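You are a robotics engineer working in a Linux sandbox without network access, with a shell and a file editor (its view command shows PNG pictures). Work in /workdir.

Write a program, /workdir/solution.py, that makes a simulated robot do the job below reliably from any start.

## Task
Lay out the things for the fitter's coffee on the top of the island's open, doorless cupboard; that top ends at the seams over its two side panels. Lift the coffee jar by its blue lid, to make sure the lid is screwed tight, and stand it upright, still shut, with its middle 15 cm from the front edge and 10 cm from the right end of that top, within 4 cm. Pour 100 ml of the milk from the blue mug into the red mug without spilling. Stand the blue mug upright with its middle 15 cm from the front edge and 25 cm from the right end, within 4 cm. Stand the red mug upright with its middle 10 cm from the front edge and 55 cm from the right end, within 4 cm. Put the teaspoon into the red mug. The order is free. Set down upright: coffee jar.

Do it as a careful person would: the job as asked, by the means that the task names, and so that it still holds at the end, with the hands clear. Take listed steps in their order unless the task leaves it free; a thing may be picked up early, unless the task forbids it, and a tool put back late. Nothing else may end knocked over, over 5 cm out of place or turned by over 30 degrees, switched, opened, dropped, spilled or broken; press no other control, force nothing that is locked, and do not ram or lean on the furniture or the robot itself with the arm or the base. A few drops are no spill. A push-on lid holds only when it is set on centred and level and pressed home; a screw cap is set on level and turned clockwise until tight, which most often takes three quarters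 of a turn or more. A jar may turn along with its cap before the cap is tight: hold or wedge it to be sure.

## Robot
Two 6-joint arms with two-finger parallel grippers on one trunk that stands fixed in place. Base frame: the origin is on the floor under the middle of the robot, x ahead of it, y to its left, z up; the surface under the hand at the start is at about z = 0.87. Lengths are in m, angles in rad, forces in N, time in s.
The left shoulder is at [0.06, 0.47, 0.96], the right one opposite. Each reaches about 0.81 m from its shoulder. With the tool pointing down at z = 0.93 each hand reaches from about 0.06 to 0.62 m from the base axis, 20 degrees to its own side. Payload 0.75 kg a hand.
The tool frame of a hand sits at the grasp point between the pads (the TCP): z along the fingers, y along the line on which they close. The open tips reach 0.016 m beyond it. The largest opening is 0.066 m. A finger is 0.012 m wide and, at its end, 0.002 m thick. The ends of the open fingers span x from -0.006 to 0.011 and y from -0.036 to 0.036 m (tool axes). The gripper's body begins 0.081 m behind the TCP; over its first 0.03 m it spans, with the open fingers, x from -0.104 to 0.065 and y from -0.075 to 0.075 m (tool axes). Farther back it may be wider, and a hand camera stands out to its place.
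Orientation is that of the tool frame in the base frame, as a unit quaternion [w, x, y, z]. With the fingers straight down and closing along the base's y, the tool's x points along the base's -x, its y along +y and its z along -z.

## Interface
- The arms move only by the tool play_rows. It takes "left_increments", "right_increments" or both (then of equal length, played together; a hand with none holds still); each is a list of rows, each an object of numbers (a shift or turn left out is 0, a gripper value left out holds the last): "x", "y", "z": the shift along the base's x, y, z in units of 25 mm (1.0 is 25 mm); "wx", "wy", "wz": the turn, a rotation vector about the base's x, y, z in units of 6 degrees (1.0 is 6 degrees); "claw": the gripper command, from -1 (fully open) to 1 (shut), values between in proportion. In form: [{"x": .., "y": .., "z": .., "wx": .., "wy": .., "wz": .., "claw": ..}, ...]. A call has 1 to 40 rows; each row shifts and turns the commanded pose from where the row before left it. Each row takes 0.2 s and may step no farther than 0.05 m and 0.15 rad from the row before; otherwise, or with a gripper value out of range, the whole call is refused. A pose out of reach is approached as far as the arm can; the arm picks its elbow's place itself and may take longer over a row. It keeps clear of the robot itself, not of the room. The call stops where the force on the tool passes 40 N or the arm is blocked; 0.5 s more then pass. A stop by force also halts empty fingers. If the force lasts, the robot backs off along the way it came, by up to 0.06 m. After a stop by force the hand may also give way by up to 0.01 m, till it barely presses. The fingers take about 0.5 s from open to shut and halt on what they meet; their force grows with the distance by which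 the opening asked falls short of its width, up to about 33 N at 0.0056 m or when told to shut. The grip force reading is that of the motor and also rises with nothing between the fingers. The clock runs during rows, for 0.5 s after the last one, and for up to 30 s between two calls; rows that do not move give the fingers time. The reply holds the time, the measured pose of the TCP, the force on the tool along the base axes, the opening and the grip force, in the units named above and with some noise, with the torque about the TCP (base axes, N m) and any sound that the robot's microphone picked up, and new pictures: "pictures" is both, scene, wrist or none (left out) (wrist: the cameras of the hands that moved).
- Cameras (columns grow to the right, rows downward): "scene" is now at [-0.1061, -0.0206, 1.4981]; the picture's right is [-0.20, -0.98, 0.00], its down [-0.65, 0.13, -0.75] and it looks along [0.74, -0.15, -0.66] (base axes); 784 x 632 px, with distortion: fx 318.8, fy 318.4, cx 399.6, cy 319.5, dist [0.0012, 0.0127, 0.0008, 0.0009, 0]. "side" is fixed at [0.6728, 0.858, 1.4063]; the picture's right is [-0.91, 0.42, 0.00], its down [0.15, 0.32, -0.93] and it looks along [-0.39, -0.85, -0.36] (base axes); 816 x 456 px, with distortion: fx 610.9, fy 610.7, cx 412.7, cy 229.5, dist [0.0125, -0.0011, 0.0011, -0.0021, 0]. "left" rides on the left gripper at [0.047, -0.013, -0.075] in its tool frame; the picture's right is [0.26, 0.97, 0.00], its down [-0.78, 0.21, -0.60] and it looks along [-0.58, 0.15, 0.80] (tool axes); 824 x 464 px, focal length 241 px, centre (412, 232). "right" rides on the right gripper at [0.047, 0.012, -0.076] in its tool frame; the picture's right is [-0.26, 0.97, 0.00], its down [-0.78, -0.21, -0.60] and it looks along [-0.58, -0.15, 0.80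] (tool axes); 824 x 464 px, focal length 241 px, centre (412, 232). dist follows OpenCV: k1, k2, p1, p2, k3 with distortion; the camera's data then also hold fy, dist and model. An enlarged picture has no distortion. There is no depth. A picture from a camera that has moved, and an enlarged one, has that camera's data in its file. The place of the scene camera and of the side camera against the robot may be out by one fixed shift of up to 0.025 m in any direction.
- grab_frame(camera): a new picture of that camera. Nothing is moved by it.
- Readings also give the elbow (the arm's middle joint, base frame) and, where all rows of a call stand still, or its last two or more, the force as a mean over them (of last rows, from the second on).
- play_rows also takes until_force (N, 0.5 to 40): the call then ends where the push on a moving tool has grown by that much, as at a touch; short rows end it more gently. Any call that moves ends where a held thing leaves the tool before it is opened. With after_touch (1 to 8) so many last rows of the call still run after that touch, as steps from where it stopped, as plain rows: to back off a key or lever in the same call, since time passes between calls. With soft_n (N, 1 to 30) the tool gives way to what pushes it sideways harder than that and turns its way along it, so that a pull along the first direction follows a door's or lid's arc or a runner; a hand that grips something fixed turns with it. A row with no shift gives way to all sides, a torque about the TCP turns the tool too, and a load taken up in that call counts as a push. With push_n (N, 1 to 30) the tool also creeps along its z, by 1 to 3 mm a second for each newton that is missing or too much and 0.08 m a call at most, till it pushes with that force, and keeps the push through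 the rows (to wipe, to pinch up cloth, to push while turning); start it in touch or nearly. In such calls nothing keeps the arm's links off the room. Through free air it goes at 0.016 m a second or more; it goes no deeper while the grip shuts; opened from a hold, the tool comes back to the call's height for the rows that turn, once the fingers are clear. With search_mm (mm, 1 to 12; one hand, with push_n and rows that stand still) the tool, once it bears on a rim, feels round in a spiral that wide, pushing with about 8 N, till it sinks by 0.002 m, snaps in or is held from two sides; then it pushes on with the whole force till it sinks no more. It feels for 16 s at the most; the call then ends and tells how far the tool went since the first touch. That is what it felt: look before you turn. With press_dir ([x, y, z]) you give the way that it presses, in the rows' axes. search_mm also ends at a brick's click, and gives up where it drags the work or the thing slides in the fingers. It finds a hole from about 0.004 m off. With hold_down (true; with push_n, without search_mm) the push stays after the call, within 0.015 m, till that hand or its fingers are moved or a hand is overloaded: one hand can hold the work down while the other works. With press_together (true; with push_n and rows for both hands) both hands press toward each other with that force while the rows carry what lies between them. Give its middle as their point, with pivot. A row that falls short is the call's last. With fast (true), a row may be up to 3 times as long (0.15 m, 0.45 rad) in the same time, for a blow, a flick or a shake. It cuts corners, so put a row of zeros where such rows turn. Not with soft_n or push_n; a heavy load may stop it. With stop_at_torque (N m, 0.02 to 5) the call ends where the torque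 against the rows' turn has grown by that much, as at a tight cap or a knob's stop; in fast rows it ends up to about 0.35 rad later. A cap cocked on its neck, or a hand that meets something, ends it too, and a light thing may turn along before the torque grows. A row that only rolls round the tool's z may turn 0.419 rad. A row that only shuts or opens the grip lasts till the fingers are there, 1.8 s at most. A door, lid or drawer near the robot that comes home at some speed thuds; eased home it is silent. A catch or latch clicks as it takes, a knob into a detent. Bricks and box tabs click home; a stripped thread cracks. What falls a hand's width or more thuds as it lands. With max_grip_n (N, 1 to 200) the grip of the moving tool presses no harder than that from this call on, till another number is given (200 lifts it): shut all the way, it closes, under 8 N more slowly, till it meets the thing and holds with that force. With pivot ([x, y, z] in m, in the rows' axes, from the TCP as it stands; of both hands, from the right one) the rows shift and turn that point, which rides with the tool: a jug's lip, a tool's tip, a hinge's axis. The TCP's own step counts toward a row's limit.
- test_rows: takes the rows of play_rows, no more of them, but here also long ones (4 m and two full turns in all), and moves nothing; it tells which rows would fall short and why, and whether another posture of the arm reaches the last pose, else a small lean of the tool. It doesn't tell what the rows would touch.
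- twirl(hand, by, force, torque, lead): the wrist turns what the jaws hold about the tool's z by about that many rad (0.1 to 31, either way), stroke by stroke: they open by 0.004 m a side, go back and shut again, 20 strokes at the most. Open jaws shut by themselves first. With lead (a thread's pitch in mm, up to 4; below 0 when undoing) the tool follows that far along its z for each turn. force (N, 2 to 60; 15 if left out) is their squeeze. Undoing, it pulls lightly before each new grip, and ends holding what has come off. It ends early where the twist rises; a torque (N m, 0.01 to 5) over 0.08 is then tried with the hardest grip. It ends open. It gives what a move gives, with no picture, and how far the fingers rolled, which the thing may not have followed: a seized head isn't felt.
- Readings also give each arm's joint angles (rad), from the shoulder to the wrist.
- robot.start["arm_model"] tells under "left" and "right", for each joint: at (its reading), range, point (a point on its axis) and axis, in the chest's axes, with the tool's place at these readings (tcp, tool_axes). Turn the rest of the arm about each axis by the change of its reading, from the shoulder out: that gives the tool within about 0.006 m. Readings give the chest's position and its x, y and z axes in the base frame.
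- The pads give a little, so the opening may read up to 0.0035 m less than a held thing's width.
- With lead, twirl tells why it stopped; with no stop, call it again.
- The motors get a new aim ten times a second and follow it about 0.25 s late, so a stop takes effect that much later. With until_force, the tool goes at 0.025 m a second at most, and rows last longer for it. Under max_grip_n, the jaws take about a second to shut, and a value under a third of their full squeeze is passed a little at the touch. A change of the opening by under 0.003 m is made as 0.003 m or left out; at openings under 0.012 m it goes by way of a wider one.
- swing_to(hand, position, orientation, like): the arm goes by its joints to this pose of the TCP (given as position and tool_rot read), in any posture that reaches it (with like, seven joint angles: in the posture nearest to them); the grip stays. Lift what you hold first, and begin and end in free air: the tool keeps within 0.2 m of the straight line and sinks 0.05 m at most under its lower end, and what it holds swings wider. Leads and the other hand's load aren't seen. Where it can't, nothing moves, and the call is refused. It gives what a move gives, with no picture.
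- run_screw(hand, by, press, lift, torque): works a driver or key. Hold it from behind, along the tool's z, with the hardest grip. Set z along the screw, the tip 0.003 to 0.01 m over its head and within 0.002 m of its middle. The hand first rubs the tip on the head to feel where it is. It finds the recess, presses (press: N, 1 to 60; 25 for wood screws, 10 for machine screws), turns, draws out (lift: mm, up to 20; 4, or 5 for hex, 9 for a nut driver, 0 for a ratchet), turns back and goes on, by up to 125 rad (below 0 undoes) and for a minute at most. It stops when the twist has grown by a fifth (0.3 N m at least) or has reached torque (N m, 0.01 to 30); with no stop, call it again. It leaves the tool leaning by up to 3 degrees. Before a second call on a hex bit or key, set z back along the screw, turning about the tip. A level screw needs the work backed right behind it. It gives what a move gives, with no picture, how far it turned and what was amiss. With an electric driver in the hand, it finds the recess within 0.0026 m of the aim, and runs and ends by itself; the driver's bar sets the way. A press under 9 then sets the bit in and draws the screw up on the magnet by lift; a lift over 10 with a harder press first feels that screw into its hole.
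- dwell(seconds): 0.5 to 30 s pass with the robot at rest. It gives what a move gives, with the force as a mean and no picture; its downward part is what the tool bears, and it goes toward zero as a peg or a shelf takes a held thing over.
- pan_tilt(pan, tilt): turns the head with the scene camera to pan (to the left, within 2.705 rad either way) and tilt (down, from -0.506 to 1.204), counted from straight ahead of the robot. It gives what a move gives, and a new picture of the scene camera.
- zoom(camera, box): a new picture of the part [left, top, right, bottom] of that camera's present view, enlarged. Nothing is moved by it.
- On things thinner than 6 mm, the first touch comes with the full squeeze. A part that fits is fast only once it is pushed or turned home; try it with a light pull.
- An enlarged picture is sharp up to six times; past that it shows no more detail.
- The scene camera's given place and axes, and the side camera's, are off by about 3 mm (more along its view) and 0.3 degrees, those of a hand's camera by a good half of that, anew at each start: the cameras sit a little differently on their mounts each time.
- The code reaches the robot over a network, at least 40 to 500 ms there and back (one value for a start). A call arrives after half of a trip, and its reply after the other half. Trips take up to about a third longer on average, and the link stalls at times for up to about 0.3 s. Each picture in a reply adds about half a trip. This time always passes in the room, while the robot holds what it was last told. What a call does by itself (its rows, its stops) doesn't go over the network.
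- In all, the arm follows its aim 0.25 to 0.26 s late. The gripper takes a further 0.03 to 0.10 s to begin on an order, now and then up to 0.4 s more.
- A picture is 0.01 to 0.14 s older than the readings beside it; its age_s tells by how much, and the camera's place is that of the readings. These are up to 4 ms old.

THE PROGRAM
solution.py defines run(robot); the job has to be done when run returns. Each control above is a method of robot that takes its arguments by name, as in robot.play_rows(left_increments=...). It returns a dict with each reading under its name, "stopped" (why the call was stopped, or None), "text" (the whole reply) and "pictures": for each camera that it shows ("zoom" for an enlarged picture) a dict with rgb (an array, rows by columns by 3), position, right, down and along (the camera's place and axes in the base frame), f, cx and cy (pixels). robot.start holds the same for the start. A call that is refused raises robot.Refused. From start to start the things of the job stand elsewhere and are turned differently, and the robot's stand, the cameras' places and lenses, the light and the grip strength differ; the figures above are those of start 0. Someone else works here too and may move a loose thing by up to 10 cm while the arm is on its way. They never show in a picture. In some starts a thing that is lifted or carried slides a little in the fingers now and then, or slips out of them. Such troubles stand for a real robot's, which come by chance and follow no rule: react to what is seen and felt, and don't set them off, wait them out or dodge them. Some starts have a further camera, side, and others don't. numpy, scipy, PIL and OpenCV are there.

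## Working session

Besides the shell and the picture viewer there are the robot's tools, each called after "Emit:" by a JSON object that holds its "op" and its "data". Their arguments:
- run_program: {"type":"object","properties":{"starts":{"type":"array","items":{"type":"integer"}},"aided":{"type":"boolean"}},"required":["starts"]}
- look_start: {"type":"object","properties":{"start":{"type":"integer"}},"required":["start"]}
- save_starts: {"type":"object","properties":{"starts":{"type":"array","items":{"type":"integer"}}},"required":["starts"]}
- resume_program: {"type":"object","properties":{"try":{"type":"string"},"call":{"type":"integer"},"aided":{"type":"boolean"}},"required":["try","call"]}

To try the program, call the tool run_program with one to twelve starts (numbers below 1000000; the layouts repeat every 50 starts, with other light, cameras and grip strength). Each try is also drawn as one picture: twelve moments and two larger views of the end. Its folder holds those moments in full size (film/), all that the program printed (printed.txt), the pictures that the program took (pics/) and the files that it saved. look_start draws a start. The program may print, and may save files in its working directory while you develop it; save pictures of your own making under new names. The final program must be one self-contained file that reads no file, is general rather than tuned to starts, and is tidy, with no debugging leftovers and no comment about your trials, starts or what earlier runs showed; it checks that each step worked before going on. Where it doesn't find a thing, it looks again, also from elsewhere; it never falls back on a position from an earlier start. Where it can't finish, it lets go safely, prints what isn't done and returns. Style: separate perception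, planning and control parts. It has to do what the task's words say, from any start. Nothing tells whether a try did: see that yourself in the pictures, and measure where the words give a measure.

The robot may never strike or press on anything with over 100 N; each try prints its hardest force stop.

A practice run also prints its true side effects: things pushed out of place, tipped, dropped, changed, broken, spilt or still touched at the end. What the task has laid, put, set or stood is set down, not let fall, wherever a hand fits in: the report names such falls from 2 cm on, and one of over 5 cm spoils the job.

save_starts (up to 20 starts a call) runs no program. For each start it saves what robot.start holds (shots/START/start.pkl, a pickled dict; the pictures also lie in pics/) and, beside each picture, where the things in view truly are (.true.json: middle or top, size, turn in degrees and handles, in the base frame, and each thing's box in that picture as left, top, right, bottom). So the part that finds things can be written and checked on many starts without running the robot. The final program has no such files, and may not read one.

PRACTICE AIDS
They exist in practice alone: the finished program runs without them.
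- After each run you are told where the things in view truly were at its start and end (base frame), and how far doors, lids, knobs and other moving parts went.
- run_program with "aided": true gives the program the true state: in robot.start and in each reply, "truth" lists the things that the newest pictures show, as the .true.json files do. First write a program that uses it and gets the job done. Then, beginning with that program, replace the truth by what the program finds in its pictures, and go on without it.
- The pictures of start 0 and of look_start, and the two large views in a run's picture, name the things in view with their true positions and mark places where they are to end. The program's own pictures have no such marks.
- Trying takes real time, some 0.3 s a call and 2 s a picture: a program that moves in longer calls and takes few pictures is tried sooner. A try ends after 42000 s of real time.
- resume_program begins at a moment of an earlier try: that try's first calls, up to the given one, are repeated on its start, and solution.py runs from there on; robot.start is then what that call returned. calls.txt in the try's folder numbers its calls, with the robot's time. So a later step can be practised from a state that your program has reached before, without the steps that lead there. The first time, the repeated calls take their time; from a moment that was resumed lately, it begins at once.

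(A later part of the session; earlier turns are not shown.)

```bash
cd /workdir; cat dev/src/b_see.py
```

```text
# ======================================================================================
# Perception
# ======================================================================================

# Corners of the open finger on the side of +y, in the tool frame: four at each of four sections.
FINGER = np.array([[x, 0.0331 + y, z] for z, xs, ys in (
    (0.016, (-0.0017, 0.0082), (0.0, 0.0021)),
    (-0.020, (-0.0146, 0.0150), (0.0035, 0.0190)),
    (-0.045, (-0.024, 0.023), (0.008, 0.040)),
    (-0.065, (-0.030, 0.018), (0.012, 0.050))) for x in xs for y in ys])


class View:
    """A picture with its camera."""

    def __init__(self, picture):
        self.rgb = np.asarray(picture["rgb"], np.float32)
        self.size = np.array(self.rgb.shape[1::-1])
        u, _, vt = np.linalg.svd(np.c_[picture["right"], picture["down"], picture["along"]])
        self.camera = pose(picture["position"], u @ vt)
        self.focal = np.array([picture["f"], picture.get("fy", picture["f"])])
        self.centre = np.array([picture["cx"], picture["cy"]]) - 0.5
        self.distortion = picture.get("dist")
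        self.hidden = np.zeros(self.rgb.shape[:2], np.float32)
        self.tints = {}

    def project(self, points):
        local = (points - place(self.camera)) @ axes_of(self.camera)
        flat = np.clip(local[..., :2] / np.maximum(local[..., 2:], 1e-3), -3, 3)
        if self.distortion is not None:
            k1, k2, p1, p2, k3 = self.distortion
            x, y = flat[..., 0], flat[..., 1]
            r = x * x + y * y
            gain = 1 + k1 * r + k2 * r ** 2 + k3 * r ** 3
            flat = np.stack([x * gain + 2 * p1 * x * y + p2 * (r + 2 * x * x),
                             y * gain + p1 * (r + 2 * y * y) + 2 * p2 * x * y], -1)
        return flat * self.focal + self.centre

    def scale(self, point):
        """Pixels to the metre at that point."""
        return self.focal[0] / max(0.02, (point - place(self.camera)) @ self.camera[:3, 2])

    def box(self, points):
        """The part of the picture that holds these points, as zoom takes it."""
        pixels = self.project(np.reshape(points, (-1, 3)))
        low = np.clip(pixels.min(0), 0, self.size - 40)
        return [int(v) for v in np.r_[low, np.clip(pixels.max(0), low + 40, self.size)]]

    @staticmethod
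    def sample(image, pixels, outside=0.0):
        rows = pixels.astype(np.float32).reshape(-1, pixels.shape[-2], 2)
        values = cv2.remap(image, rows, None, cv2.INTER_LINEAR, borderValue=(outside,) * 3)
        return values.reshape(pixels.shape[:-1] + image.shape[2:])

    def shows(self, pixels):
        inside = np.all((pixels > 3) & (pixels < self.size - 4), -1)
        return inside & (self.sample(self.hidden, pixels) < 0.5)

    def silhouette(self, points, margin=0):
        mask = np.zeros(self.hidden.shape, np.float32)
        hull = cv2.convexHull(np.round(self.project(points)).astype(np.int32))
        cv2.fillConvexPoly(mask, hull, 1)
        if margin:
            cv2.polylines(mask, [hull], True, 1, 2 * int(np.ceil(margin)))
        return mask

    def hide(self, points, margin=0):
        self.hidden = np.maximum(self.hidden, self.silhouette(points, margin))

    def tint(self, colour):
        if colour not in self.tints:
            r, g, b = np.moveaxis(cv2.GaussianBlur(self.rgb, (0, 0), 0.8), 2, 0)
            self.tints[colour] = (b - r if colour == "blue" else r - 2 * g + 0.6 * b) / (r + g + b + 40)
        return self.tints[colour]

    def painted(self, colour):
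        """1 where the picture has that colour, 0 where not."""
        return np.clip((self.tint(colour) - (0.06 if colour == "blue" else 0.10)) / 0.08, 0, 1)


def find_mount(view, mount):
    """Where a hand's camera truly sits in the tool frame, from the outline of the open fingers."""
    grey, position = view.rgb.mean(2), place(mount).copy()

    def pixels_from(camera, points):
        view.camera = pose(camera, axes_of(mount))
        return view.project(points)

    for reach in (14, 10, 6, 4, 3, 3):
        points, normals = [], []
        for corners in (FINGER[:8], FINGER[:8] * [1, -1, 1]):
            pixels = pixels_from(position, corners)
            hull = cv2.convexHull(pixels.astype(np.float32), returnPoints=False)[:, 0]
            for i, j in np.sort(np.c_[hull, np.roll(hull, -1)]):
                side = pixels[j] - pixels[i]
                if i < 4 and norm(side) > 9:
                    normal = unit([side[1], -side[0]])
                    shares = np.linspace(0.2, 0.8, 10) if j < 4 else np.linspace(0.06, 0.5, 10)
                    points += list(corners[i] + shares[:, None] * (corners[j] - corners[i]))
                    normals += [normal * np.sign(normal @ (pixels[i] - pixels.mean(0)))] * 10
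        points, normals = np.array(points), np.array(normals)
        pixels, steps = pixels_from(position, points), np.arange(-reach - 2, reach + 2.1, 0.5)
        profile = view.sample(grey, pixels[:, None] + steps[:, None] * normals[:, None])
        rise = ndimage.gaussian_filter1d(profile, 1.5, axis=1, order=1) * (abs(steps) <= reach)
        offsets = peak_centre(rise, steps, steps[np.argmax(rise / (profile + 10), 1)], 2.1)
        slopes = np.stack([((pixels_from(position + 1e-5 * e, points) - pixels) * normals).sum(1) / 1e-5
                           for e in np.eye(3)], 1)
        position = position + robust_step(slopes, offsets, np.clip(rise.max(1) / 8, 0, 1), 0.15 * reach,
                                          place(mount) - position, np.full(3, 0.003))
    return pose(position, axes_of(mount))


def peak_centre(strength, steps, near, width):
    strength = strength * (abs(steps - near[:, None]) <= width)
    strength = np.maximum(strength - 0.5 * strength.max(1, keepdims=True), 0)
    return (strength * steps).sum(1) / (strength.sum(1) + 1e-9)


def robust_step(slopes, offsets, weights, tolerance, prior, prior_sd):
    """Least squares that disregards offsets much farther off than the tolerance."""
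    step = np.zeros(slopes.shape[1])
    for k in range(8):
        w = weights / (1 + ((offsets - slopes @ step) / (tolerance * (1 + 3 * 0.5 ** k))) ** 2) ** 2
        step = np.linalg.solve(slopes.T @ (w[:, None] * slopes) + np.diag(prior_sd ** -2.0),
                               slopes.T @ (w * offsets) + prior * prior_sd ** -2.0)
    return step


# ---- The top -------------------------------------------------------------------------

def find_top(view):
    """The top's pose from its front edge and the brown edges of its side panels, or None."""
    step = 0.002
    xs, ys = np.arange(0.10, 0.56, step), np.arange(-0.62, 0.46, step)
    width, panel = round(TOP_WIDTH / step), round(PANEL / step)

    def front_edge(yaw):
        """The board's face is a band a little darker than the top, with the dark opening below it."""
        frame = pose(TABLE * Z, about(Z, yaw))
        flat = view.sample(view.rgb, view.project(carried(frame, grid(xs, ys))))
        rise = ndimage.gaussian_filter1d(np.log(flat.sum(2) + 30), 0.8, axis=0, order=1)
        rise = ndimage.uniform_filter1d(np.clip(rise, -0.3, 0.3), width, axis=1)
        edge = (rise[:-5] + 0.7 * rise[5:])[:-70].max(1)
        return edge.max(), np.argmax(edge) + 5, frame, flat

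    plainness, front, frame, flat = max(map(front_edge, deg(np.arange(-6, 6.1, 0.5))), key=lambda e: e[0])
    band = flat[front + 4:front + 60]
    brown = np.median((band[..., 0] - band[..., 1]) / (band.sum(2) + 30), 0)
    strip = ndimage.uniform_filter1d(brown, panel)
    half, rights = panel // 2 + 1, np.arange(2 * panel, len(ys) - width - 2 * panel)
    right = (np.minimum(strip[rights - half], strip[rights + half])
             - np.maximum(strip[rights - half - panel], strip[rights + half + panel]))
    left = strip[rights + width - half] - strip[rights + width - half - panel]
    score = np.minimum(right, 0.025) + 0.5 * np.clip(left, 0, 0.015)
    if plainness < 0.06 or score.max() < 0.01:
        return None
    return frame @ pose((xs[front], ys[rights[np.argmax(score)]], 0))


# ---- Mugs and lid --------------------------------------------------------------------

def skin(kind):
    return np.vstack([circle(*ring) for ring in kind.profile])


def head_of(name):
    """The middle of a thing's upper face, in its own frame."""
    return Z * KINDS[name].profile[-1][1] if name != SPOON else Z * 0.008


def search_round(view, kind, feet):
    """The few feet, of those given, at which an upright thing of this kind best explains the colours."""
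    (_, low), (_, high) = kind.profile[0], kind.profile[-1]
    radius = max(r for r, _ in kind.profile)
    toward = place(view.camera) - feet
    facing = np.arctan2(toward[:, 1], toward[:, 0])[:, None]
    side = np.arccos(np.clip(radius / norm(toward[:, :2]), 0, 0.95))[:, None]
    paint = view.painted(kind.colour)

    def share(*rings):
        pixels = view.project(feet[:, None] + np.concatenate([circle(*r) for r in rings], 1))
        shown = view.shows(pixels)
        return (view.sample(paint, pixels) * shown).sum(1) / (shown.sum(1) + 3)

    wall, whole = facing + side * np.linspace(-0.8, 0.8, 7), facing + deg(np.arange(0, 360, 30))
    heights = low + (high - low) * np.array([0.15, 0.4, 0.65, 0.85])
    inside = [(radius - 0.002, h, wall) for h in heights]
    outside = [(radius + 0.008, h, facing + side * np.array([-1, 1])) for h in heights]
    outside += [(radius + 0.004, low - 0.005, wall), (radius + 0.008, high, np.pi + wall)]
    (outside if kind.lip else inside).append((radius - 0.011, high, whole))
    return best_few(feet, share(*inside) - share(*outside), 0.2, 0.03)


def search_near(view, kind, guess, within):
    """The few feet near a guess at which the thing's outline best meets the edges of its colour."""
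    points, normals = outline(view, kind, guess)
    scale = view.scale(carried(guess, kind.profile[-1][1] * Z))
    slope = np.gradient(cv2.GaussianBlur(view.tint(kind.colour), (0, 0), 1.0))[::-1]
    slack = cv2.getStructuringElement(cv2.MORPH_ELLIPSE, (2 * int(0.0018 * scale) + 1,) * 2)
    steps = np.arange(-within, within + 0.001, 0.003)
    shifts = np.vstack([grid(steps, steps, z).reshape(-1, 3) for z in np.arange(-0.015, 0.016, 0.005)])
    angles, score = np.round(np.arctan2(normals[:, 1], normals[:, 0]) / deg(20)) * deg(20), 0
    for angle in np.unique(angles):
        fall = -slope[0] * np.cos(angle) - slope[1] * np.sin(angle)
        aslant = abs(slope[1] * np.cos(angle) - slope[0] * np.sin(angle))
        edge = np.clip((fall - 2 * aslant - 0.003) / 0.006, 0, 1) * (1 - view.hidden)
        pixels = view.project(points[angles == angle] + shifts[:, None])
        score += view.sample(cv2.dilate(edge.astype(np.float32), slack), pixels).sum(1)
    return best_few(place(guess) + shifts, score / len(points), 0.1, 0.012)


def best_few(feet, score, least, apart):
    found = []
    while len(found) < 4 and score.max() > least:
        found.append(feet[np.argmax(score)])
        score[norm(feet - found[-1]) < apart] = 0
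    return found


def best_fit(view, kind, feet, tilt_sd, height_sd):
    """The best fitting pose of a thing that stands near one of these feet, and how well it fits."""
    best = (None, 0.0)
    for foot in feet:
        best = max(best, fit_round(view, kind, pose(foot), tilt_sd, height_sd), key=lambda fit: fit[1])
        if best[1] > 0.6:
            break
    return best


def spaced(view, loop, count):
    """Points evenly spread in the picture along a closed loop, with their outward normals there."""
    loop = np.vstack([loop, loop[:1]])
    pixels = view.project(loop)
    sides = np.diff(pixels, axis=0)
    lengths = norm(sides) + 1e-9
    reached = np.r_[0, np.cumsum(lengths)]
    wanted = (np.arange(count) + 0.5) / count * reached[-1]
    i = np.clip(np.searchsorted(reached, wanted) - 1, 0, len(lengths) - 1)
    points = loop[i] + ((wanted - reached[i]) / lengths[i])[:, None] * (loop[i + 1] - loop[i])
    normals = np.c_[sides[i, 1], -sides[i, 0]] / lengths[i, None]
    return points, normals * np.sign(np.sum(normals * (view.project(points) - pixels.mean(0))))


def outline(view, kind, p):
    """Points where the thing's colour ends, with normals that point out of the colour."""
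    surface = carried(p, skin(kind))
    hull = cv2.convexHull(view.project(surface).astype(np.float32), returnPoints=False)[:, 0]
    points, normals = spaced(view, surface[hull], 160)
    if kind.lip and (place(view.camera) - place(p)) @ p[:3, 2] > kind.lip[1] + 0.02:
        lip, outward = spaced(view, carried(p, circle(*kind.lip)), 80)
        points, normals = np.vstack([points, lip]), np.vstack([normals, -outward])
    return points, normals


def colour_edges(view, colour, pixels, normals, reach):
    """How far along each normal the colour ends, and how plainly."""
    steps = np.arange(-reach - 2, reach + 2.1, 0.5)
    rays = pixels[:, None] + steps[:, None] * normals[:, None]
    beside = 1.5 * np.c_[-normals[:, 1], normals[:, 0]][:, None]
    tint, rgb = (sum(view.sample(image, rays + k * beside) for k in (-1, 0, 1)) / 3
                 for image in (view.tint(colour), view.rgb))
    fall = -2 * ndimage.gaussian_filter1d(tint, 2, axis=1, order=1)
    best = np.argmax(fall * np.exp(-0.5 * (steps / (0.8 * reach)) ** 2) * (abs(steps) <= reach), 1)
    strength = fall[np.arange(len(best)), best]
    change = norm(ndimage.gaussian_filter1d(rgb, 1.5, axis=1, order=1))
    return peak_centre(change, steps, steps[best], 1.6), (strength > 0.008) * np.clip(strength / 0.025, 0, 1)


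def fit_round(view, kind, guess, tilt_sd=0.1, height_sd=0.03):
    """The pose that lays the outline on the picture's edges, and the share of it that fits."""
    p, middle = guess, Z * (kind.profile[0][1] + kind.profile[-1][1]) / 2
    for reach in (0.015, 0.012, 0.008, 0.006, 0.005, 0.003, 0.002, 0.002, 0.0012, 0.0012):
        centre = carried(p, middle)
        points, normals = outline(view, kind, p)
        pixels, scale = view.project(points), view.scale(centre)
        offsets, weights = colour_edges(view, kind.colour, pixels, normals, np.clip(reach * scale, 2.5, 90))
        shown = view.shows(pixels)
        motions = list(np.eye(3)) + [np.cross(p[:3, k], points - centre) for k in (0, 1)]
        slopes = np.stack([((view.project(points + 1e-5 * m) - pixels) * normals).sum(1) / 1e-5
                           for m in motions], 1)
        prior = np.r_[carried(guess, middle) - centre, np.cross(p[:3, 2], guess[:3, 2]) @ p[:3, :2]]
        tolerance = max(0.2 * reach * scale, 0.3)
        step = robust_step(slopes, offsets, weights * shown / (4 * tolerance) ** 2, tolerance, prior,
                           np.array([0.03, 0.03, height_sd, tilt_sd, tilt_sd]))
        p = shifted(turned(p, spin(p[:3, :2] @ step[3:]), centre), step[:3])
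    fits = shown & (weights > 0.2) & (abs(offsets - slopes @ step) < max(0.0006 * scale, 0.7))
    return p, fits.sum() / max(shown.sum(), 0.7 * len(shown))


def handle_votes(view, name, p):
    """For every 5 degrees of heading, how well a handle pointing that way suits the picture."""
    kind = KINDS[name]
    frames = p @ pose(axes=about(Z, deg(np.arange(0, 360, 5.0)) - heading(p)))
    loop = np.vstack([HANDLE, HANDLE + 0.004 * unit(HANDLE - (0.045, 0, 0.055))])
    pixels = view.project(carried(frames, loop))
    body = view.silhouette(carried(p, skin(kind)), 0.001 * view.scale(place(p)))
    clear = view.sample(body, pixels) < 0.5
    votes = clear * (1.5 * view.sample(view.painted(kind.colour), pixels) - 0.5)
    # Against its own mug a handle shows only by its shading.
    light = cv2.GaussianBlur(np.log(view.rgb.sum(2) + 30), (0, 0), 1.0)
    on, left, right = (view.sample(light, view.project(carried(frames, loop + y * Y)))
                       for y in (0, 0.010, -0.010))
    in_front = ~clear & (frames[:, :3, 0] @ (place(view.camera) - place(p)) > 0)[:, None]
    votes += in_front * (0.6 * np.clip((on - np.maximum(left, right)) / 0.15, 0, 1) - 0.15)
    return (votes * view.shows(pixels)).sum(1)


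def with_handle(p, votes):
    best = deg(5.0 * np.argmax(ndimage.gaussian_filter1d(votes, 1, mode="wrap")))
    return p @ pose(axes=about(Z, best - heading(p)))


def seen_through_mouth(view, p, points):
    """The pixels of points in or over a mug, and whether the picture shows them."""
    eye, pixels = carried(np.linalg.inv(p), place(view.camera)), view.project(carried(p, points))
    at_mouth = points + (eye - points) * (MUG_HEIGHT - points[..., 2:]) / (eye[2] - points[..., 2:])
    clear = (norm(at_mouth[..., :2]) < bore(MUG_HEIGHT) - 0.0012) | (points[..., 2] > MUG_HEIGHT)
    return pixels, clear & view.shows(pixels)


def far_wall(view, p):
    """The inside of a mug's far wall, unrolled: the rows' heights, the light, and what is in view."""
    eye = carried(np.linalg.inv(p), place(view.camera))
    heights = np.arange(0.08, 0.003, -0.00025)[:, None]
    wall = circle(bore(heights), heights, np.arctan2(-eye[1], -eye[0]) + deg(np.arange(-70, 71.0)))
    pixels, shown = seen_through_mouth(view, p, wall)
    light = np.log(view.sample(view.rgb, pixels).mean(2) + 5)
    return heights[:, 0], ndimage.gaussian_filter1d(light, 2, axis=0), shown


def milk_level_from_afar(view, p):
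    """The height at which the dark wall turns into the lighter milk, and how plain that is."""
    heights, light, shown = far_wall(view, p)
    shown = ndimage.minimum_filter1d(shown, 9, axis=0)
    rise = (np.clip(np.gradient(light, axis=0) / 0.02, -1, 1) * shown).sum(1) / (shown.sum(1) + 20)
    plainness = rise - 0.5 * ndimage.median_filter(rise, 41, mode="nearest")
    return heights[np.argmax(plainness)], plainness.max()


def milk_level_from_above(view, p):
    """The height of the milk by the dark band just over it, and how plain that is."""
    (heights, light, shown), k = far_wall(view, p), 24
    shown = shown[:-2 * k] & shown[2 * k:]
    darker = np.clip(np.minimum(light[:-2 * k], light[2 * k:]) - light[k:-k], -0.2, 0.3) / 0.15
    plainness = (darker * shown).sum(1) / (shown.sum(1) + 20)
    return heights[k + np.argmax(plainness)] - 0.0015, plainness.max()


# ---- The spoon -----------------------------------------------------------------------

def spoon_points():
    """Points on the spoon and just beside it, with weights that sum to 1 and to -1."""
    xs = np.arange(-0.068, 0.069, 0.002)
    half, height = (np.interp(xs, SPOON_LINES[:, 0], SPOON_LINES[:, k]) for k in (1, 2))
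    on = np.vstack([xyz(xs, k * np.maximum(half - 0.001, 0), height) for k in (-1, -0.5, 0, 0.5, 1)])
    beside = np.vstack([xyz(xs, k * (half + gap), height) for k in (-1, 1) for gap in (0.003, 0.006)]
                       + [xyz(x, np.linspace(-0.003, 0.003, 8), 0.005) for x in (-0.076, -0.073, 0.073, 0.076)])
    return np.vstack([on, beside]), np.r_[np.full(len(on), 1 / len(on)), np.full(len(beside), -1 / len(beside))]


def metal(view, scale):
    """1 where the picture has the sharp lights and darks of polished steel, 0 on plain wood."""
    light = np.log(view.rgb.sum(2) + 30)
    shrink = min(1.0, 500 / scale)
    small = cv2.resize(light, None, fx=shrink, fy=shrink, interpolation=cv2.INTER_AREA)
    ground = cv2.resize(ndimage.median_filter(small, max(5, int(0.05 * scale * shrink))), tuple(view.size))
    contrast = np.clip((abs(cv2.GaussianBlur(light, (0, 0), 0.6) - ground) - 0.1) / 0.3, 0, 1)
    size = 2 * int(0.0015 * scale + 0.5) + 1
    return cv2.morphologyEx(contrast, cv2.MORPH_CLOSE, np.ones((size, size)))


def find_spoon(view, world, near=None, within=0.03):
    """The spoon lying on the top, anywhere or near a pose, and how well it fits."""
    points, weights = spoon_points()
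    image = metal(view, view.scale(place(near) if near is not None else carried(world.top, (0.1, 0.3, 0))))
    valid = view.silhouette(carried(world.top, grid((0.003, TOP_DEPTH - 0.003), (-0.1, TOP_WIDTH - 0.004))
                                    .reshape(-1, 3))) * (1 - view.hidden)
    for name, p in world.without(SPOON).things.items():
        for x, radius, height in KINDS[name].posts:
            post = np.vstack([circle(radius + 0.002, h) for h in (0, height)]) + x * X
            valid *= 1 - view.silhouette(carried(p, post))
    image = (image * valid + 0.15 * (1 - valid)).astype(np.float32)

    step, reach = 0.002, 42
    if near is None:
        frame, yaws = world.top, deg(np.arange(0, 360, 4.0))
        xs, ys = np.arange(-0.02, TOP_DEPTH + 0.02, step), np.arange(-0.05, TOP_WIDTH + 0.05, step)
    else:
        frame, yaws = near, deg(np.arange(-20, 21, 4.0))
        xs = ys = np.arange(-within, within, step)
    flat = view.sample(image, view.project(carried(frame, grid(
        xs[0] + step * np.arange(-reach, len(xs) + reach), ys[0] + step * np.arange(-reach, len(ys) + reach), 0.008))))
    best = (-1.0, None)
    for yaw in yaws:
        cells = np.round((points @ about(Z, yaw).T)[:, :2] / step).astype(int) + reach
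        template = np.zeros((2 * reach + 1,) * 2, np.float32)
        np.add.at(template, tuple(cells.T), weights)
        match = cv2.matchTemplate(flat, template, cv2.TM_CCORR)
        i, j = np.unravel_index(np.argmax(match), match.shape)
        if match[i, j] > best[0]:
            best = (match[i, j], frame @ pose((xs[i], ys[j], 0), about(Z, yaw)))
    return refine_spoon(view, image, best[1], free_height=near is not None)


def refine_spoon(view, image, start, free_height):
    points, weights = spoon_points()
    image = cv2.GaussianBlur(image, (0, 0), max(0.5, 0.0008 * view.scale(place(start))))
    ray = place(view.camera) - place(start)

    def posed(v):
        return shifted(start @ pose((v[0], v[1], 0), about(Z, v[2] / 0.07)), free_height * v[3] * ray / ray[2])

    def misfit(v):
        return (v[3] / 0.05) ** 2 - view.sample(image, view.project(carried(posed(v), points))) @ weights

    result = optimize.minimize(misfit, np.zeros(4), method="Nelder-Mead", options=dict(
        initial_simplex=np.vstack([np.zeros(4), np.diag([0.003, 0.002, 0.002, 0.008])]), xatol=1e-4, fatol=1e-4))
    return posed(result.x), -result.fun


def standing_spoon_votes(view, p):
    """For every 5 degrees of heading, how plainly a straight handle leans that way on the red mug's rim."""
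    outward = circle(1, 0, deg(np.arange(0, 360, 2.5)) - heading(p))[:, None]
    slopes = deg([58, 62, 66, 71])[:, None]
    up = (np.cos(slopes) * outward + np.sin(slopes) * Z)[:, :, None]
    points = (0.032 * outward[:, None] + MUG_HEIGHT * Z + np.linspace(-0.046, 0.034, 40)[:, None] * up).reshape(-1, 40, 3)
    pixels, shown = seen_through_mouth(view, p, points)
    scale = view.scale(carried(p, MUG_HEIGHT * Z))
    shown &= spatial.cKDTree(view.project(outline(view, KINDS[RED], p)[0])).query(pixels)[0] > 0.006 * scale
    across = unit(pixels[:, -1] - pixels[:, 0])[:, ::-1] * (scale, -scale)
    strips = pixels[:, :, None] + np.arange(-0.006, 0.0061, 0.0006)[:, None] * across[:, None, None]
    light = view.sample(cv2.GaussianBlur(np.log(view.rgb.sum(2) + 30), (0, 0), 1.0), strips)
    # In each of eight stretches the handle has two edges that run along it, one of either sign.
    rise = np.median(np.diff(light, axis=2).reshape(len(points), 8, 5, -1), 2)
    edges = np.clip(np.minimum(rise.max(2), -rise.min(2)) / 0.05 - 0.5, 0, 1)
    shown = shown.reshape(-1, 8, 5).all(2)
    return ((edges * shown).sum(1) / np.maximum(shown.sum(1), 5)).reshape(72, -1).max(1)
```

```bash
cd /workdir; sed -n 1,330p dev/src/c_plan.py
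```

```text
# ======================================================================================
# Planning
# ======================================================================================

UPPER_ARM, FOREARM, HAND = np.array([0.06, 0, 0.3]), 0.3, 0.2
TOOL_AT_REST = np.array([[0, 0, 1], [0, 1, 0], [-1, 0, 0.0]])
DOWN = np.diag([-1.0, 1, -1])
FINGERTIP = np.array([0.0032, 0, 0.016])
# Joints: turn, shoulder, elbow, roll, pitch, twist. The least pitch keeps the wrist bent.
JOINT_LOW = np.array([-2.0, -1.7, 0.0, -2.6, 0.28, -2.98])
JOINT_HIGH = np.array([2.0, 1.2, 2.95, 2.6, 2.15, 2.98])
OPENING = {JAR: 0.066, BLUE: 0.033, RED: 0.033, SPOON: 0.033}
LIFT = 0.02


@dataclass(frozen=True)
class Margins:
    stretch: float  # the farthest that the wrist may be from the shoulder
    gap: float      # the least room round the hand and what it holds
    joint: float


ROOMY, TIGHT = Margins(0.580, 0.014, 0.08), Margins(0.594, 0.006, 0.0)


class Limb:
    """An arm's kinematics, and how its readings differ from what the scene camera sees."""

    def __init__(self, side):
        self.side = side
        self.shoulder = np.array([0.06, 0.47 if side == "left" else -0.47, 0.96])
        self.rest = pose(self.shoulder * (1, 1.08, 1) + (0.21, 0, 0.20), DOWN)
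        self.offset, self.slant, self.sighted = np.zeros(3), np.eye(3), False
        self.failures = []  # the names and grips with which it has had trouble

    def as_read(self, true):
        return pose(place(true) + self.offset, self.slant @ axes_of(true))

    def as_true(self, read):
        return pose(place(read) - self.offset, self.slant.T @ axes_of(read))

    def learn(self, read, true):
        self.offset, self.slant, self.sighted = place(read) - place(true), axes_of(read) @ axes_of(true).T, True

    def distance(self, points):
        return norm((points + self.offset - self.shoulder)[..., :2])

    def forward(self, q):
        """The elbow's place and the tool's pose, as read."""
        q = np.moveaxis(q, -1, 0)
        upper = about(Z, q[0]) @ about(Y, q[1])
        fore = upper @ about(Y, q[2] - np.pi / 2)
        hand = fore @ about(X, q[3]) @ about(Y, q[4]) @ about(X, q[5])
        elbow = self.shoulder + upper @ UPPER_ARM
        return elbow, pose(elbow + FOREARM * fore[..., 0] + HAND * hand[..., 0], hand @ TOOL_AT_REST)

    def inverse(self, read):
        """The joint angles, and the wrist's distance from the shoulder."""
        wrist = place(read) - HAND * read[..., :3, 2] - self.shoulder
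        upper, crank, stretch = norm(UPPER_ARM), np.arctan2(UPPER_ARM[0], UPPER_ARM[2]), norm(wrist)
        bend = np.arccos(np.clip((stretch ** 2 - upper ** 2 - FOREARM ** 2) / (2 * upper * FOREARM), -1, 1))
        turn = np.arctan2(wrist[..., 1], wrist[..., 0])
        shoulder = (np.arctan2(norm(wrist[..., :2]), wrist[..., 2]) - crank
                    - np.arctan2(FOREARM * np.sin(bend), upper + FOREARM * np.cos(bend)))
        fore = about(Z, turn) @ about(Y, shoulder + bend + crank - np.pi / 2)
        m = np.swapaxes(fore, -1, -2) @ axes_of(read) @ TOOL_AT_REST.T
        return np.stack([turn, shoulder, bend + crank, np.arctan2(m[..., 1, 0], -m[..., 2, 0]),
                         np.arccos(np.clip(m[..., 0, 0], -1, 1)),
                         np.arctan2(m[..., 0, 1], m[..., 0, 2])], -1), stretch

    def joints(self, tools):
        return self.inverse(self.as_read(tools))[0]

    def strain(self, tools, margins):
        """0 for an easy pose, more near the arm's limits, infinite beyond them."""
        q, stretch = self.inverse(self.as_read(tools))
        room = np.minimum(q - JOINT_LOW, JOINT_HIGH - q).min(-1)
        cost = np.maximum(stretch - 0.555, 0) / 0.03 + np.maximum(0.25 - room, 0) / 0.25
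        return np.where((stretch <= margins.stretch) & (room >= margins.joint), cost, np.inf)

    def leaned_into_reach(self, tool):
        outward = place(tool) - self.shoulder
        leaned = turned(tool, about(unit(np.cross(outward, Z)), deg(np.arange(0, 46, 2.0))), place(tool))
        return leaned[np.argmin(10 * np.minimum(self.strain(leaned, ROOMY), 9) + 2.0 * np.arange(len(leaned)))]

    def overlooking(self, point, back, height):
        """The tool above a point and short of it, with its camera turned toward it."""
        outward = unit((point - self.shoulder) * (1, 1, 0))
        axes = about(Z, np.arctan2(outward[1], outward[0])) @ DOWN
        return self.leaned_into_reach(pose(point + height * Z - back * outward, axes))

    def joint_path(self, start, end):
        first, last = self.joints(start), self.joints(end)
        count = int(max(abs(last - first).max() / 0.1, norm(place(end) - place(start)) / 0.02)) + 1
        return self.as_true(self.forward(np.linspace(first, last, count + 1)[1:])[1])


# ---- Room ----------------------------------------------------------------------------
# Whatever moves is a set of balls (x, y, z, radius), whatever stands a set of posts.

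def balls(points, radius):
    points = np.reshape(points, (-1, 3))
    return np.c_[points, np.full(len(points), radius)]


def finger_balls(opening):
    return np.array([[x, side * (opening / 2 + out), z, radius] for side in (-1, 1) for x, out, z, radius in (
        (0.003, 0.001, 0.010, 0.006), (0, 0.008, -0.015, 0.016), (0, 0.012, -0.04, 0.021), (0, 0.012, -0.065, 0.024))])


def thing_balls(name):
    if name == SPOON:
        return np.array([[x, 0, 0.007, radius] for x, radius, _ in KINDS[SPOON].posts])
    around = deg(np.arange(0, 360, 22.5))
    rings = [circle(0.036, h, around) for h in (0.004, 0.05, 0.091)] + [circle(0.018, 0.004, around[::2])]
    return np.vstack([balls(rings[:3], 0.004), balls(rings[3], 0.004)] + [balls(HANDLE, 0.007)] * (name in MUGS))


HAND_BALLS = np.vstack([balls(grid((-0.092, -0.045, 0.005, 0.053), (-0.063, -0.02, 0.02, 0.063), -0.093), 0.012),
                        balls(grid((-0.084, 0.045), (-0.03, 0.03), -0.135), 0.02),
                        [[0.047, 0, -0.08, 0.026], [0, 0, -0.15, 0.055], [0, 0, -HAND, 0.055]]])


def placed_balls(poses, local):
    centres = carried(poses, local[:, :3])
    return np.concatenate([centres, np.broadcast_to(local[:, 3:], centres.shape[:-1] + (1,))], -1)


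def gap_to_things(spheres, things):
    gap = np.full(spheres.shape[:-2], 1.0)
    for name, p in things.items():
        for x, radius, height in KINDS[name].posts:
            beside = norm(spheres[..., :2] - carried(p, x * X)[:2]) - radius
            above = spheres[..., 2] - TABLE - height
            outside = np.hypot(np.maximum(beside, 0), np.maximum(above, 0))
            gap = np.minimum(gap, (outside + np.minimum(np.maximum(beside, above), 0) - spheres[..., 3]).min(-1))
    return gap


def gap_to_clutter(spheres, world):
    """The fitter's tools lie behind the top and on the worktop to its left."""
    x, y, z = np.moveaxis(world.on_top(spheres[..., :3]), -1, 0)
    behind = np.maximum(TOP_DEPTH + 0.035 - x, z - 0.06)
    to_the_left = np.maximum(np.maximum(0.2 - x, TOP_WIDTH + 0.09 - y), z - 0.09)
    return (np.minimum(behind, to_the_left) - spheres[..., 3]).min(-1)


@dataclass
class Hand:
    """A hand that holds the named thing, is about to take it or has just let go of it, or is free."""
    limb: Limb
    name: str = None
    grip: np.ndarray = None  # the tool's pose in the thing's frame
    holding: bool = False

    def thing_at(self, tools):
        return tools @ np.linalg.inv(self.grip)

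    def parts(self, tools):
        """The balls of the arm and the hand's body, and those of the fingers and their load."""
        elbow = self.limb.forward(self.limb.joints(tools))[0] - self.limb.offset
        wrist = place(tools) - HAND * tools[..., :3, 2]
        forearm = np.stack([wrist + share * (elbow - wrist) for share in (0.2, 0.4, 0.6, 0.8)], -2)
        forearm = np.concatenate([forearm, np.full(forearm.shape[:-1] + (1,), 0.045)], -1)
        opening = 0.01 if self.holding and self.name != JAR else OPENING.get(self.name, 0.066)
        front = [placed_balls(tools, finger_balls(opening))]
        if self.holding:
            front.append(placed_balls(self.thing_at(tools), thing_balls(self.name)))
        return np.concatenate([placed_balls(tools, HAND_BALLS), forearm], -2), np.concatenate(front, -2)

    def gap(self, tools, world):
        body, front = self.parts(tools)
        others = world.without(self.name).things
        return np.min([gap_to_things(body, others if self.holding else world.things),
                       gap_to_things(front, others), (body[..., 2] - body[..., 3] - TABLE).min(-1),
                       gap_to_clutter(body, world), gap_to_clutter(front, world)], 0)

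    def can_follow(self, path, world, margins):
        """Whether the path is in reach and clear; it may keep the narrow gap that it starts with."""
        if not np.isfinite(self.limb.strain(path[1:], margins)).all():
            return False
        if abs(np.diff(self.limb.joints(path), axis=0)).max() > 0.6:
            return False
        gaps = self.gap(path, world)
        return gaps.min() >= min(margins.gap, gaps[0] - 0.001)

    def sweeps(self, path):
        return np.concatenate(self.parts(path), -2).reshape(-1, 4)


def travel_paths(limb, start, end):
    """Ways between two poses: straight by the joints, then over ever greater heights."""
    for rise, drop in sorted(itertools.product((0, 0.05, 0.1, 0.14), repeat=2), key=sum):
        high_start, high_end = (limb.leaned_into_reach(shifted(p, by * Z)) if by else p
                                for p, by in ((start, rise), (end, drop)))
        yield np.concatenate([start[None], line(start, high_start), limb.joint_path(high_start, high_end),
                              line(high_end, end)])


def plan_travel(hand, start, end, world, margins):
    for path in travel_paths(hand.limb, start, end):
        if hand.holding:
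            things = hand.thing_at(path)
            ends = things[[0, -1]]
            if hand.name in MUGS and tilt_of(things).max() > max(deg(30), tilt_of(ends).max() + deg(3)):
                continue
            lowest = carried(things, thing_balls(hand.name)[:, :3])[..., 2].min(1)
            if lowest.min() < lowest[[0, -1]].min() - 0.005:
                continue
        if hand.can_follow(path, world, margins):
            return path
    return None


# ---- Grips ---------------------------------------------------------------------------

def tool_with_tips_at(point, closing, lean):
    """The tool closing along that level direction, leaned about it from straight down."""
    along = about(closing, lean) @ -Z
    axes = np.c_[np.cross(closing, along), closing, along]
    return pose(point - axes @ FINGERTIP, axes)


@functools.lru_cache(None)
def grips_of(name, for_pouring):
    """Tool poses in the thing's frame, and what each costs."""
    grips = []
    if name == JAR:
        for azimuth, lean in itertools.product(range(0, 360, 15), (9, 20, 32)):
            tips = (LID_FOOT + 0.006) * Z + 0.003 * np.sin(deg(lean)) * about(Z, deg(azimuth)) @ X
            grips.append((tool_with_tips_at(tips, about(Z, deg(azimuth)) @ Y, -deg(lean)), (lean / 25) ** 2))
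    elif name == SPOON:
        for lean in range(-45, 46, 15):
            grips.append((tool_with_tips_at(np.array([-0.05, 0, 0.001]), Y, deg(lean)), (lean / 30) ** 2))
    else:
        # The fingers pinch the wall, well away from the handle; so is the lip across from them.
        azimuths = range(60, 121, 15) if for_pouring else range(60, 181, 15)
        leans = (0, -10, 10) if for_pouring else (0, -10, 10, -20, 20, -28, 28, -35, 35)
        for azimuth, sense, side, lean in itertools.product(azimuths, (1, -1), (1, -1), leans):
            outward = about(Z, deg(sense * azimuth)) @ X
            depth = 0.026 - 0.00022 * abs(lean)
            along = about(side * outward, deg(lean)) @ -Z
            tips = (MUG_RADIUS - MUG_WALL / 2 - 0.0004) * outward + MUG_HEIGHT * Z + depth * along * (0.7, 0.7, 1)
            grips.append((tool_with_tips_at(tips, side * outward, deg(lean)),
                          abs(lean) / 12 + 0.3 * (azimuth > 120) + 0.3 * (azimuth < 75)))
    return np.array([g for g, _ in grips]), np.array([c for _, c in grips])


def backed_off(name, tools, by=None):
    """Where the fingers are just clear of the thing."""
    if name == JAR:
        return shifted(tools, (by or 0.035) * Z)
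    return shifted(tools, -(by or 0.04) * tools[..., :3, 2])


def hover_pose(hand, tool):
    """Where the hand's camera has a good view of the thing."""
    return hand.limb.leaned_into_reach(backed_off(hand.name, tool, 0.09 if hand.name == SPOON else 0.07))


def stop_cost(hand, tools, world, margins):
    """What it costs to take or leave a thing with the tool at these poses."""
    stages = (tools, backed_off(hand.name, tools), shifted(tools, LIFT * Z))
    cost = np.max([hand.limb.strain(stage, margins) for stage in stages], 0)
    able = np.isfinite(cost)
    if able.any():
        gap = np.min([replace(hand, holding=False).gap(stage[able], world) for stage in stages[:2]], 0)
        cost[able] += np.where(gap < margins.gap, np.inf, np.maximum(0.035 - gap, 0) / 0.02)
    return cost


def picks(limb, name, world, for_pouring):
    """The ways to take a thing, cheapest first."""
    grips, costs = grips_of(name, for_pouring)
    costs = costs + stop_cost(Hand(limb, name), world.things[name] @ grips, world, ROOMY)
    for failed, grip in limb.failures:
        costs += 1.5 * (failed == name) * (norm(turn_between(grips, grip)) < deg(14 if name == SPOON else 35))
    if name == RED and STANDING in world.things:
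        pinches = place(np.linalg.inv(world.things[STANDING]) @ world.things[RED] @ grips)
        costs[abs(np.arctan2(pinches[:, 1], pinches[:, 0])) < deg(75)] = np.inf
    return [(costs[i], Hand(limb, name, grips[i], True)) for i in np.argsort(costs) if np.isfinite(costs[i])]


def plan_approach(hand, world, margins):
    """From rest to the hovering pose, if the way on to the thing is clear too."""
    tool = world.things[hand.name] @ hand.grip
    hover = hover_pose(hand, tool)
    if not replace(hand, holding=False).can_follow(line(hover, backed_off(hand.name, tool), 0.01), world, TIGHT):
        return None
    return plan_travel(Hand(hand.limb), hand.limb.as_true(hand.limb.rest), hover, world, margins)


# ---- Errands: what a hand is to do with the thing that it has taken ---------------------
# options(hand, start, world, margins) gives ways to end with their costs; path(...) the way to one.

@dataclass
class Put:
    """Set the thing down at one of these poses."""
    ends: np.ndarray
    costs: np.ndarray

    def suits(self, limb, world):
        return np.any(limb.distance(place(self.ends)) < 0.70)

    def options(self, hand, start, world, margins):
        near = hand.limb.distance(place(self.ends)) < 0.72
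        ends, costs = self.ends[near], self.costs[near]
        costs = costs + hand.limb.strain(backed_off(hand.name, ends @ hand.grip), margins)
        costs += 0.25 * abs(hand.limb.joints(ends @ hand.grip)[:, 5] - hand.limb.joints(start)[5])
        best = np.argsort(costs)[:150]
        best = best[np.isfinite(costs[best])]
        if not len(best):
            return []
        return zip(costs[best] + stop_cost(hand, ends[best] @ hand.grip, world.without(hand.name), margins), ends[best])

    @staticmethod
    def path(hand, start, end, world, margins):
        """Low over the top and round the other things, or down from a height."""
        thing, last = hand.thing_at(start), shifted(end, LIFT * Z)
        if place(thing)[2] > TABLE + 0.05:
            return plan_travel(hand, start, last @ hand.grip, world, margins)
        change = hand.limb.joints(last @ hand.grip) - hand.limb.joints(start)
        turn = change[0] - change[5] + wrap(heading(end) - heading(thing) - change[0] + change[5])
        vias = carried(world.top, grid(np.arange(0.02, 0.26, 0.045), np.arange(0.05, 0.64, 0.07), LIFT).reshape(-1, 3))
        detours = norm(vias - place(thing)) + norm(vias - place(last))
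        routes = [(place(thing) + place(last)) / 2] + list(vias[np.argsort(detours)[:24]])
        for via, raised in itertools.product(routes, (0, 0.016)):
            corners = np.array([place(thing), via * (1, 1, 0) + place(last) * Z, place(last)]) + raised * Z
            reached = np.r_[0, np.cumsum(norm(np.diff(corners, axis=0)) + 1e-6)]
            share = np.linspace(0, 1, int(max(reached[-1] / 0.014, abs(turn) / 0.11)) + 3)
```

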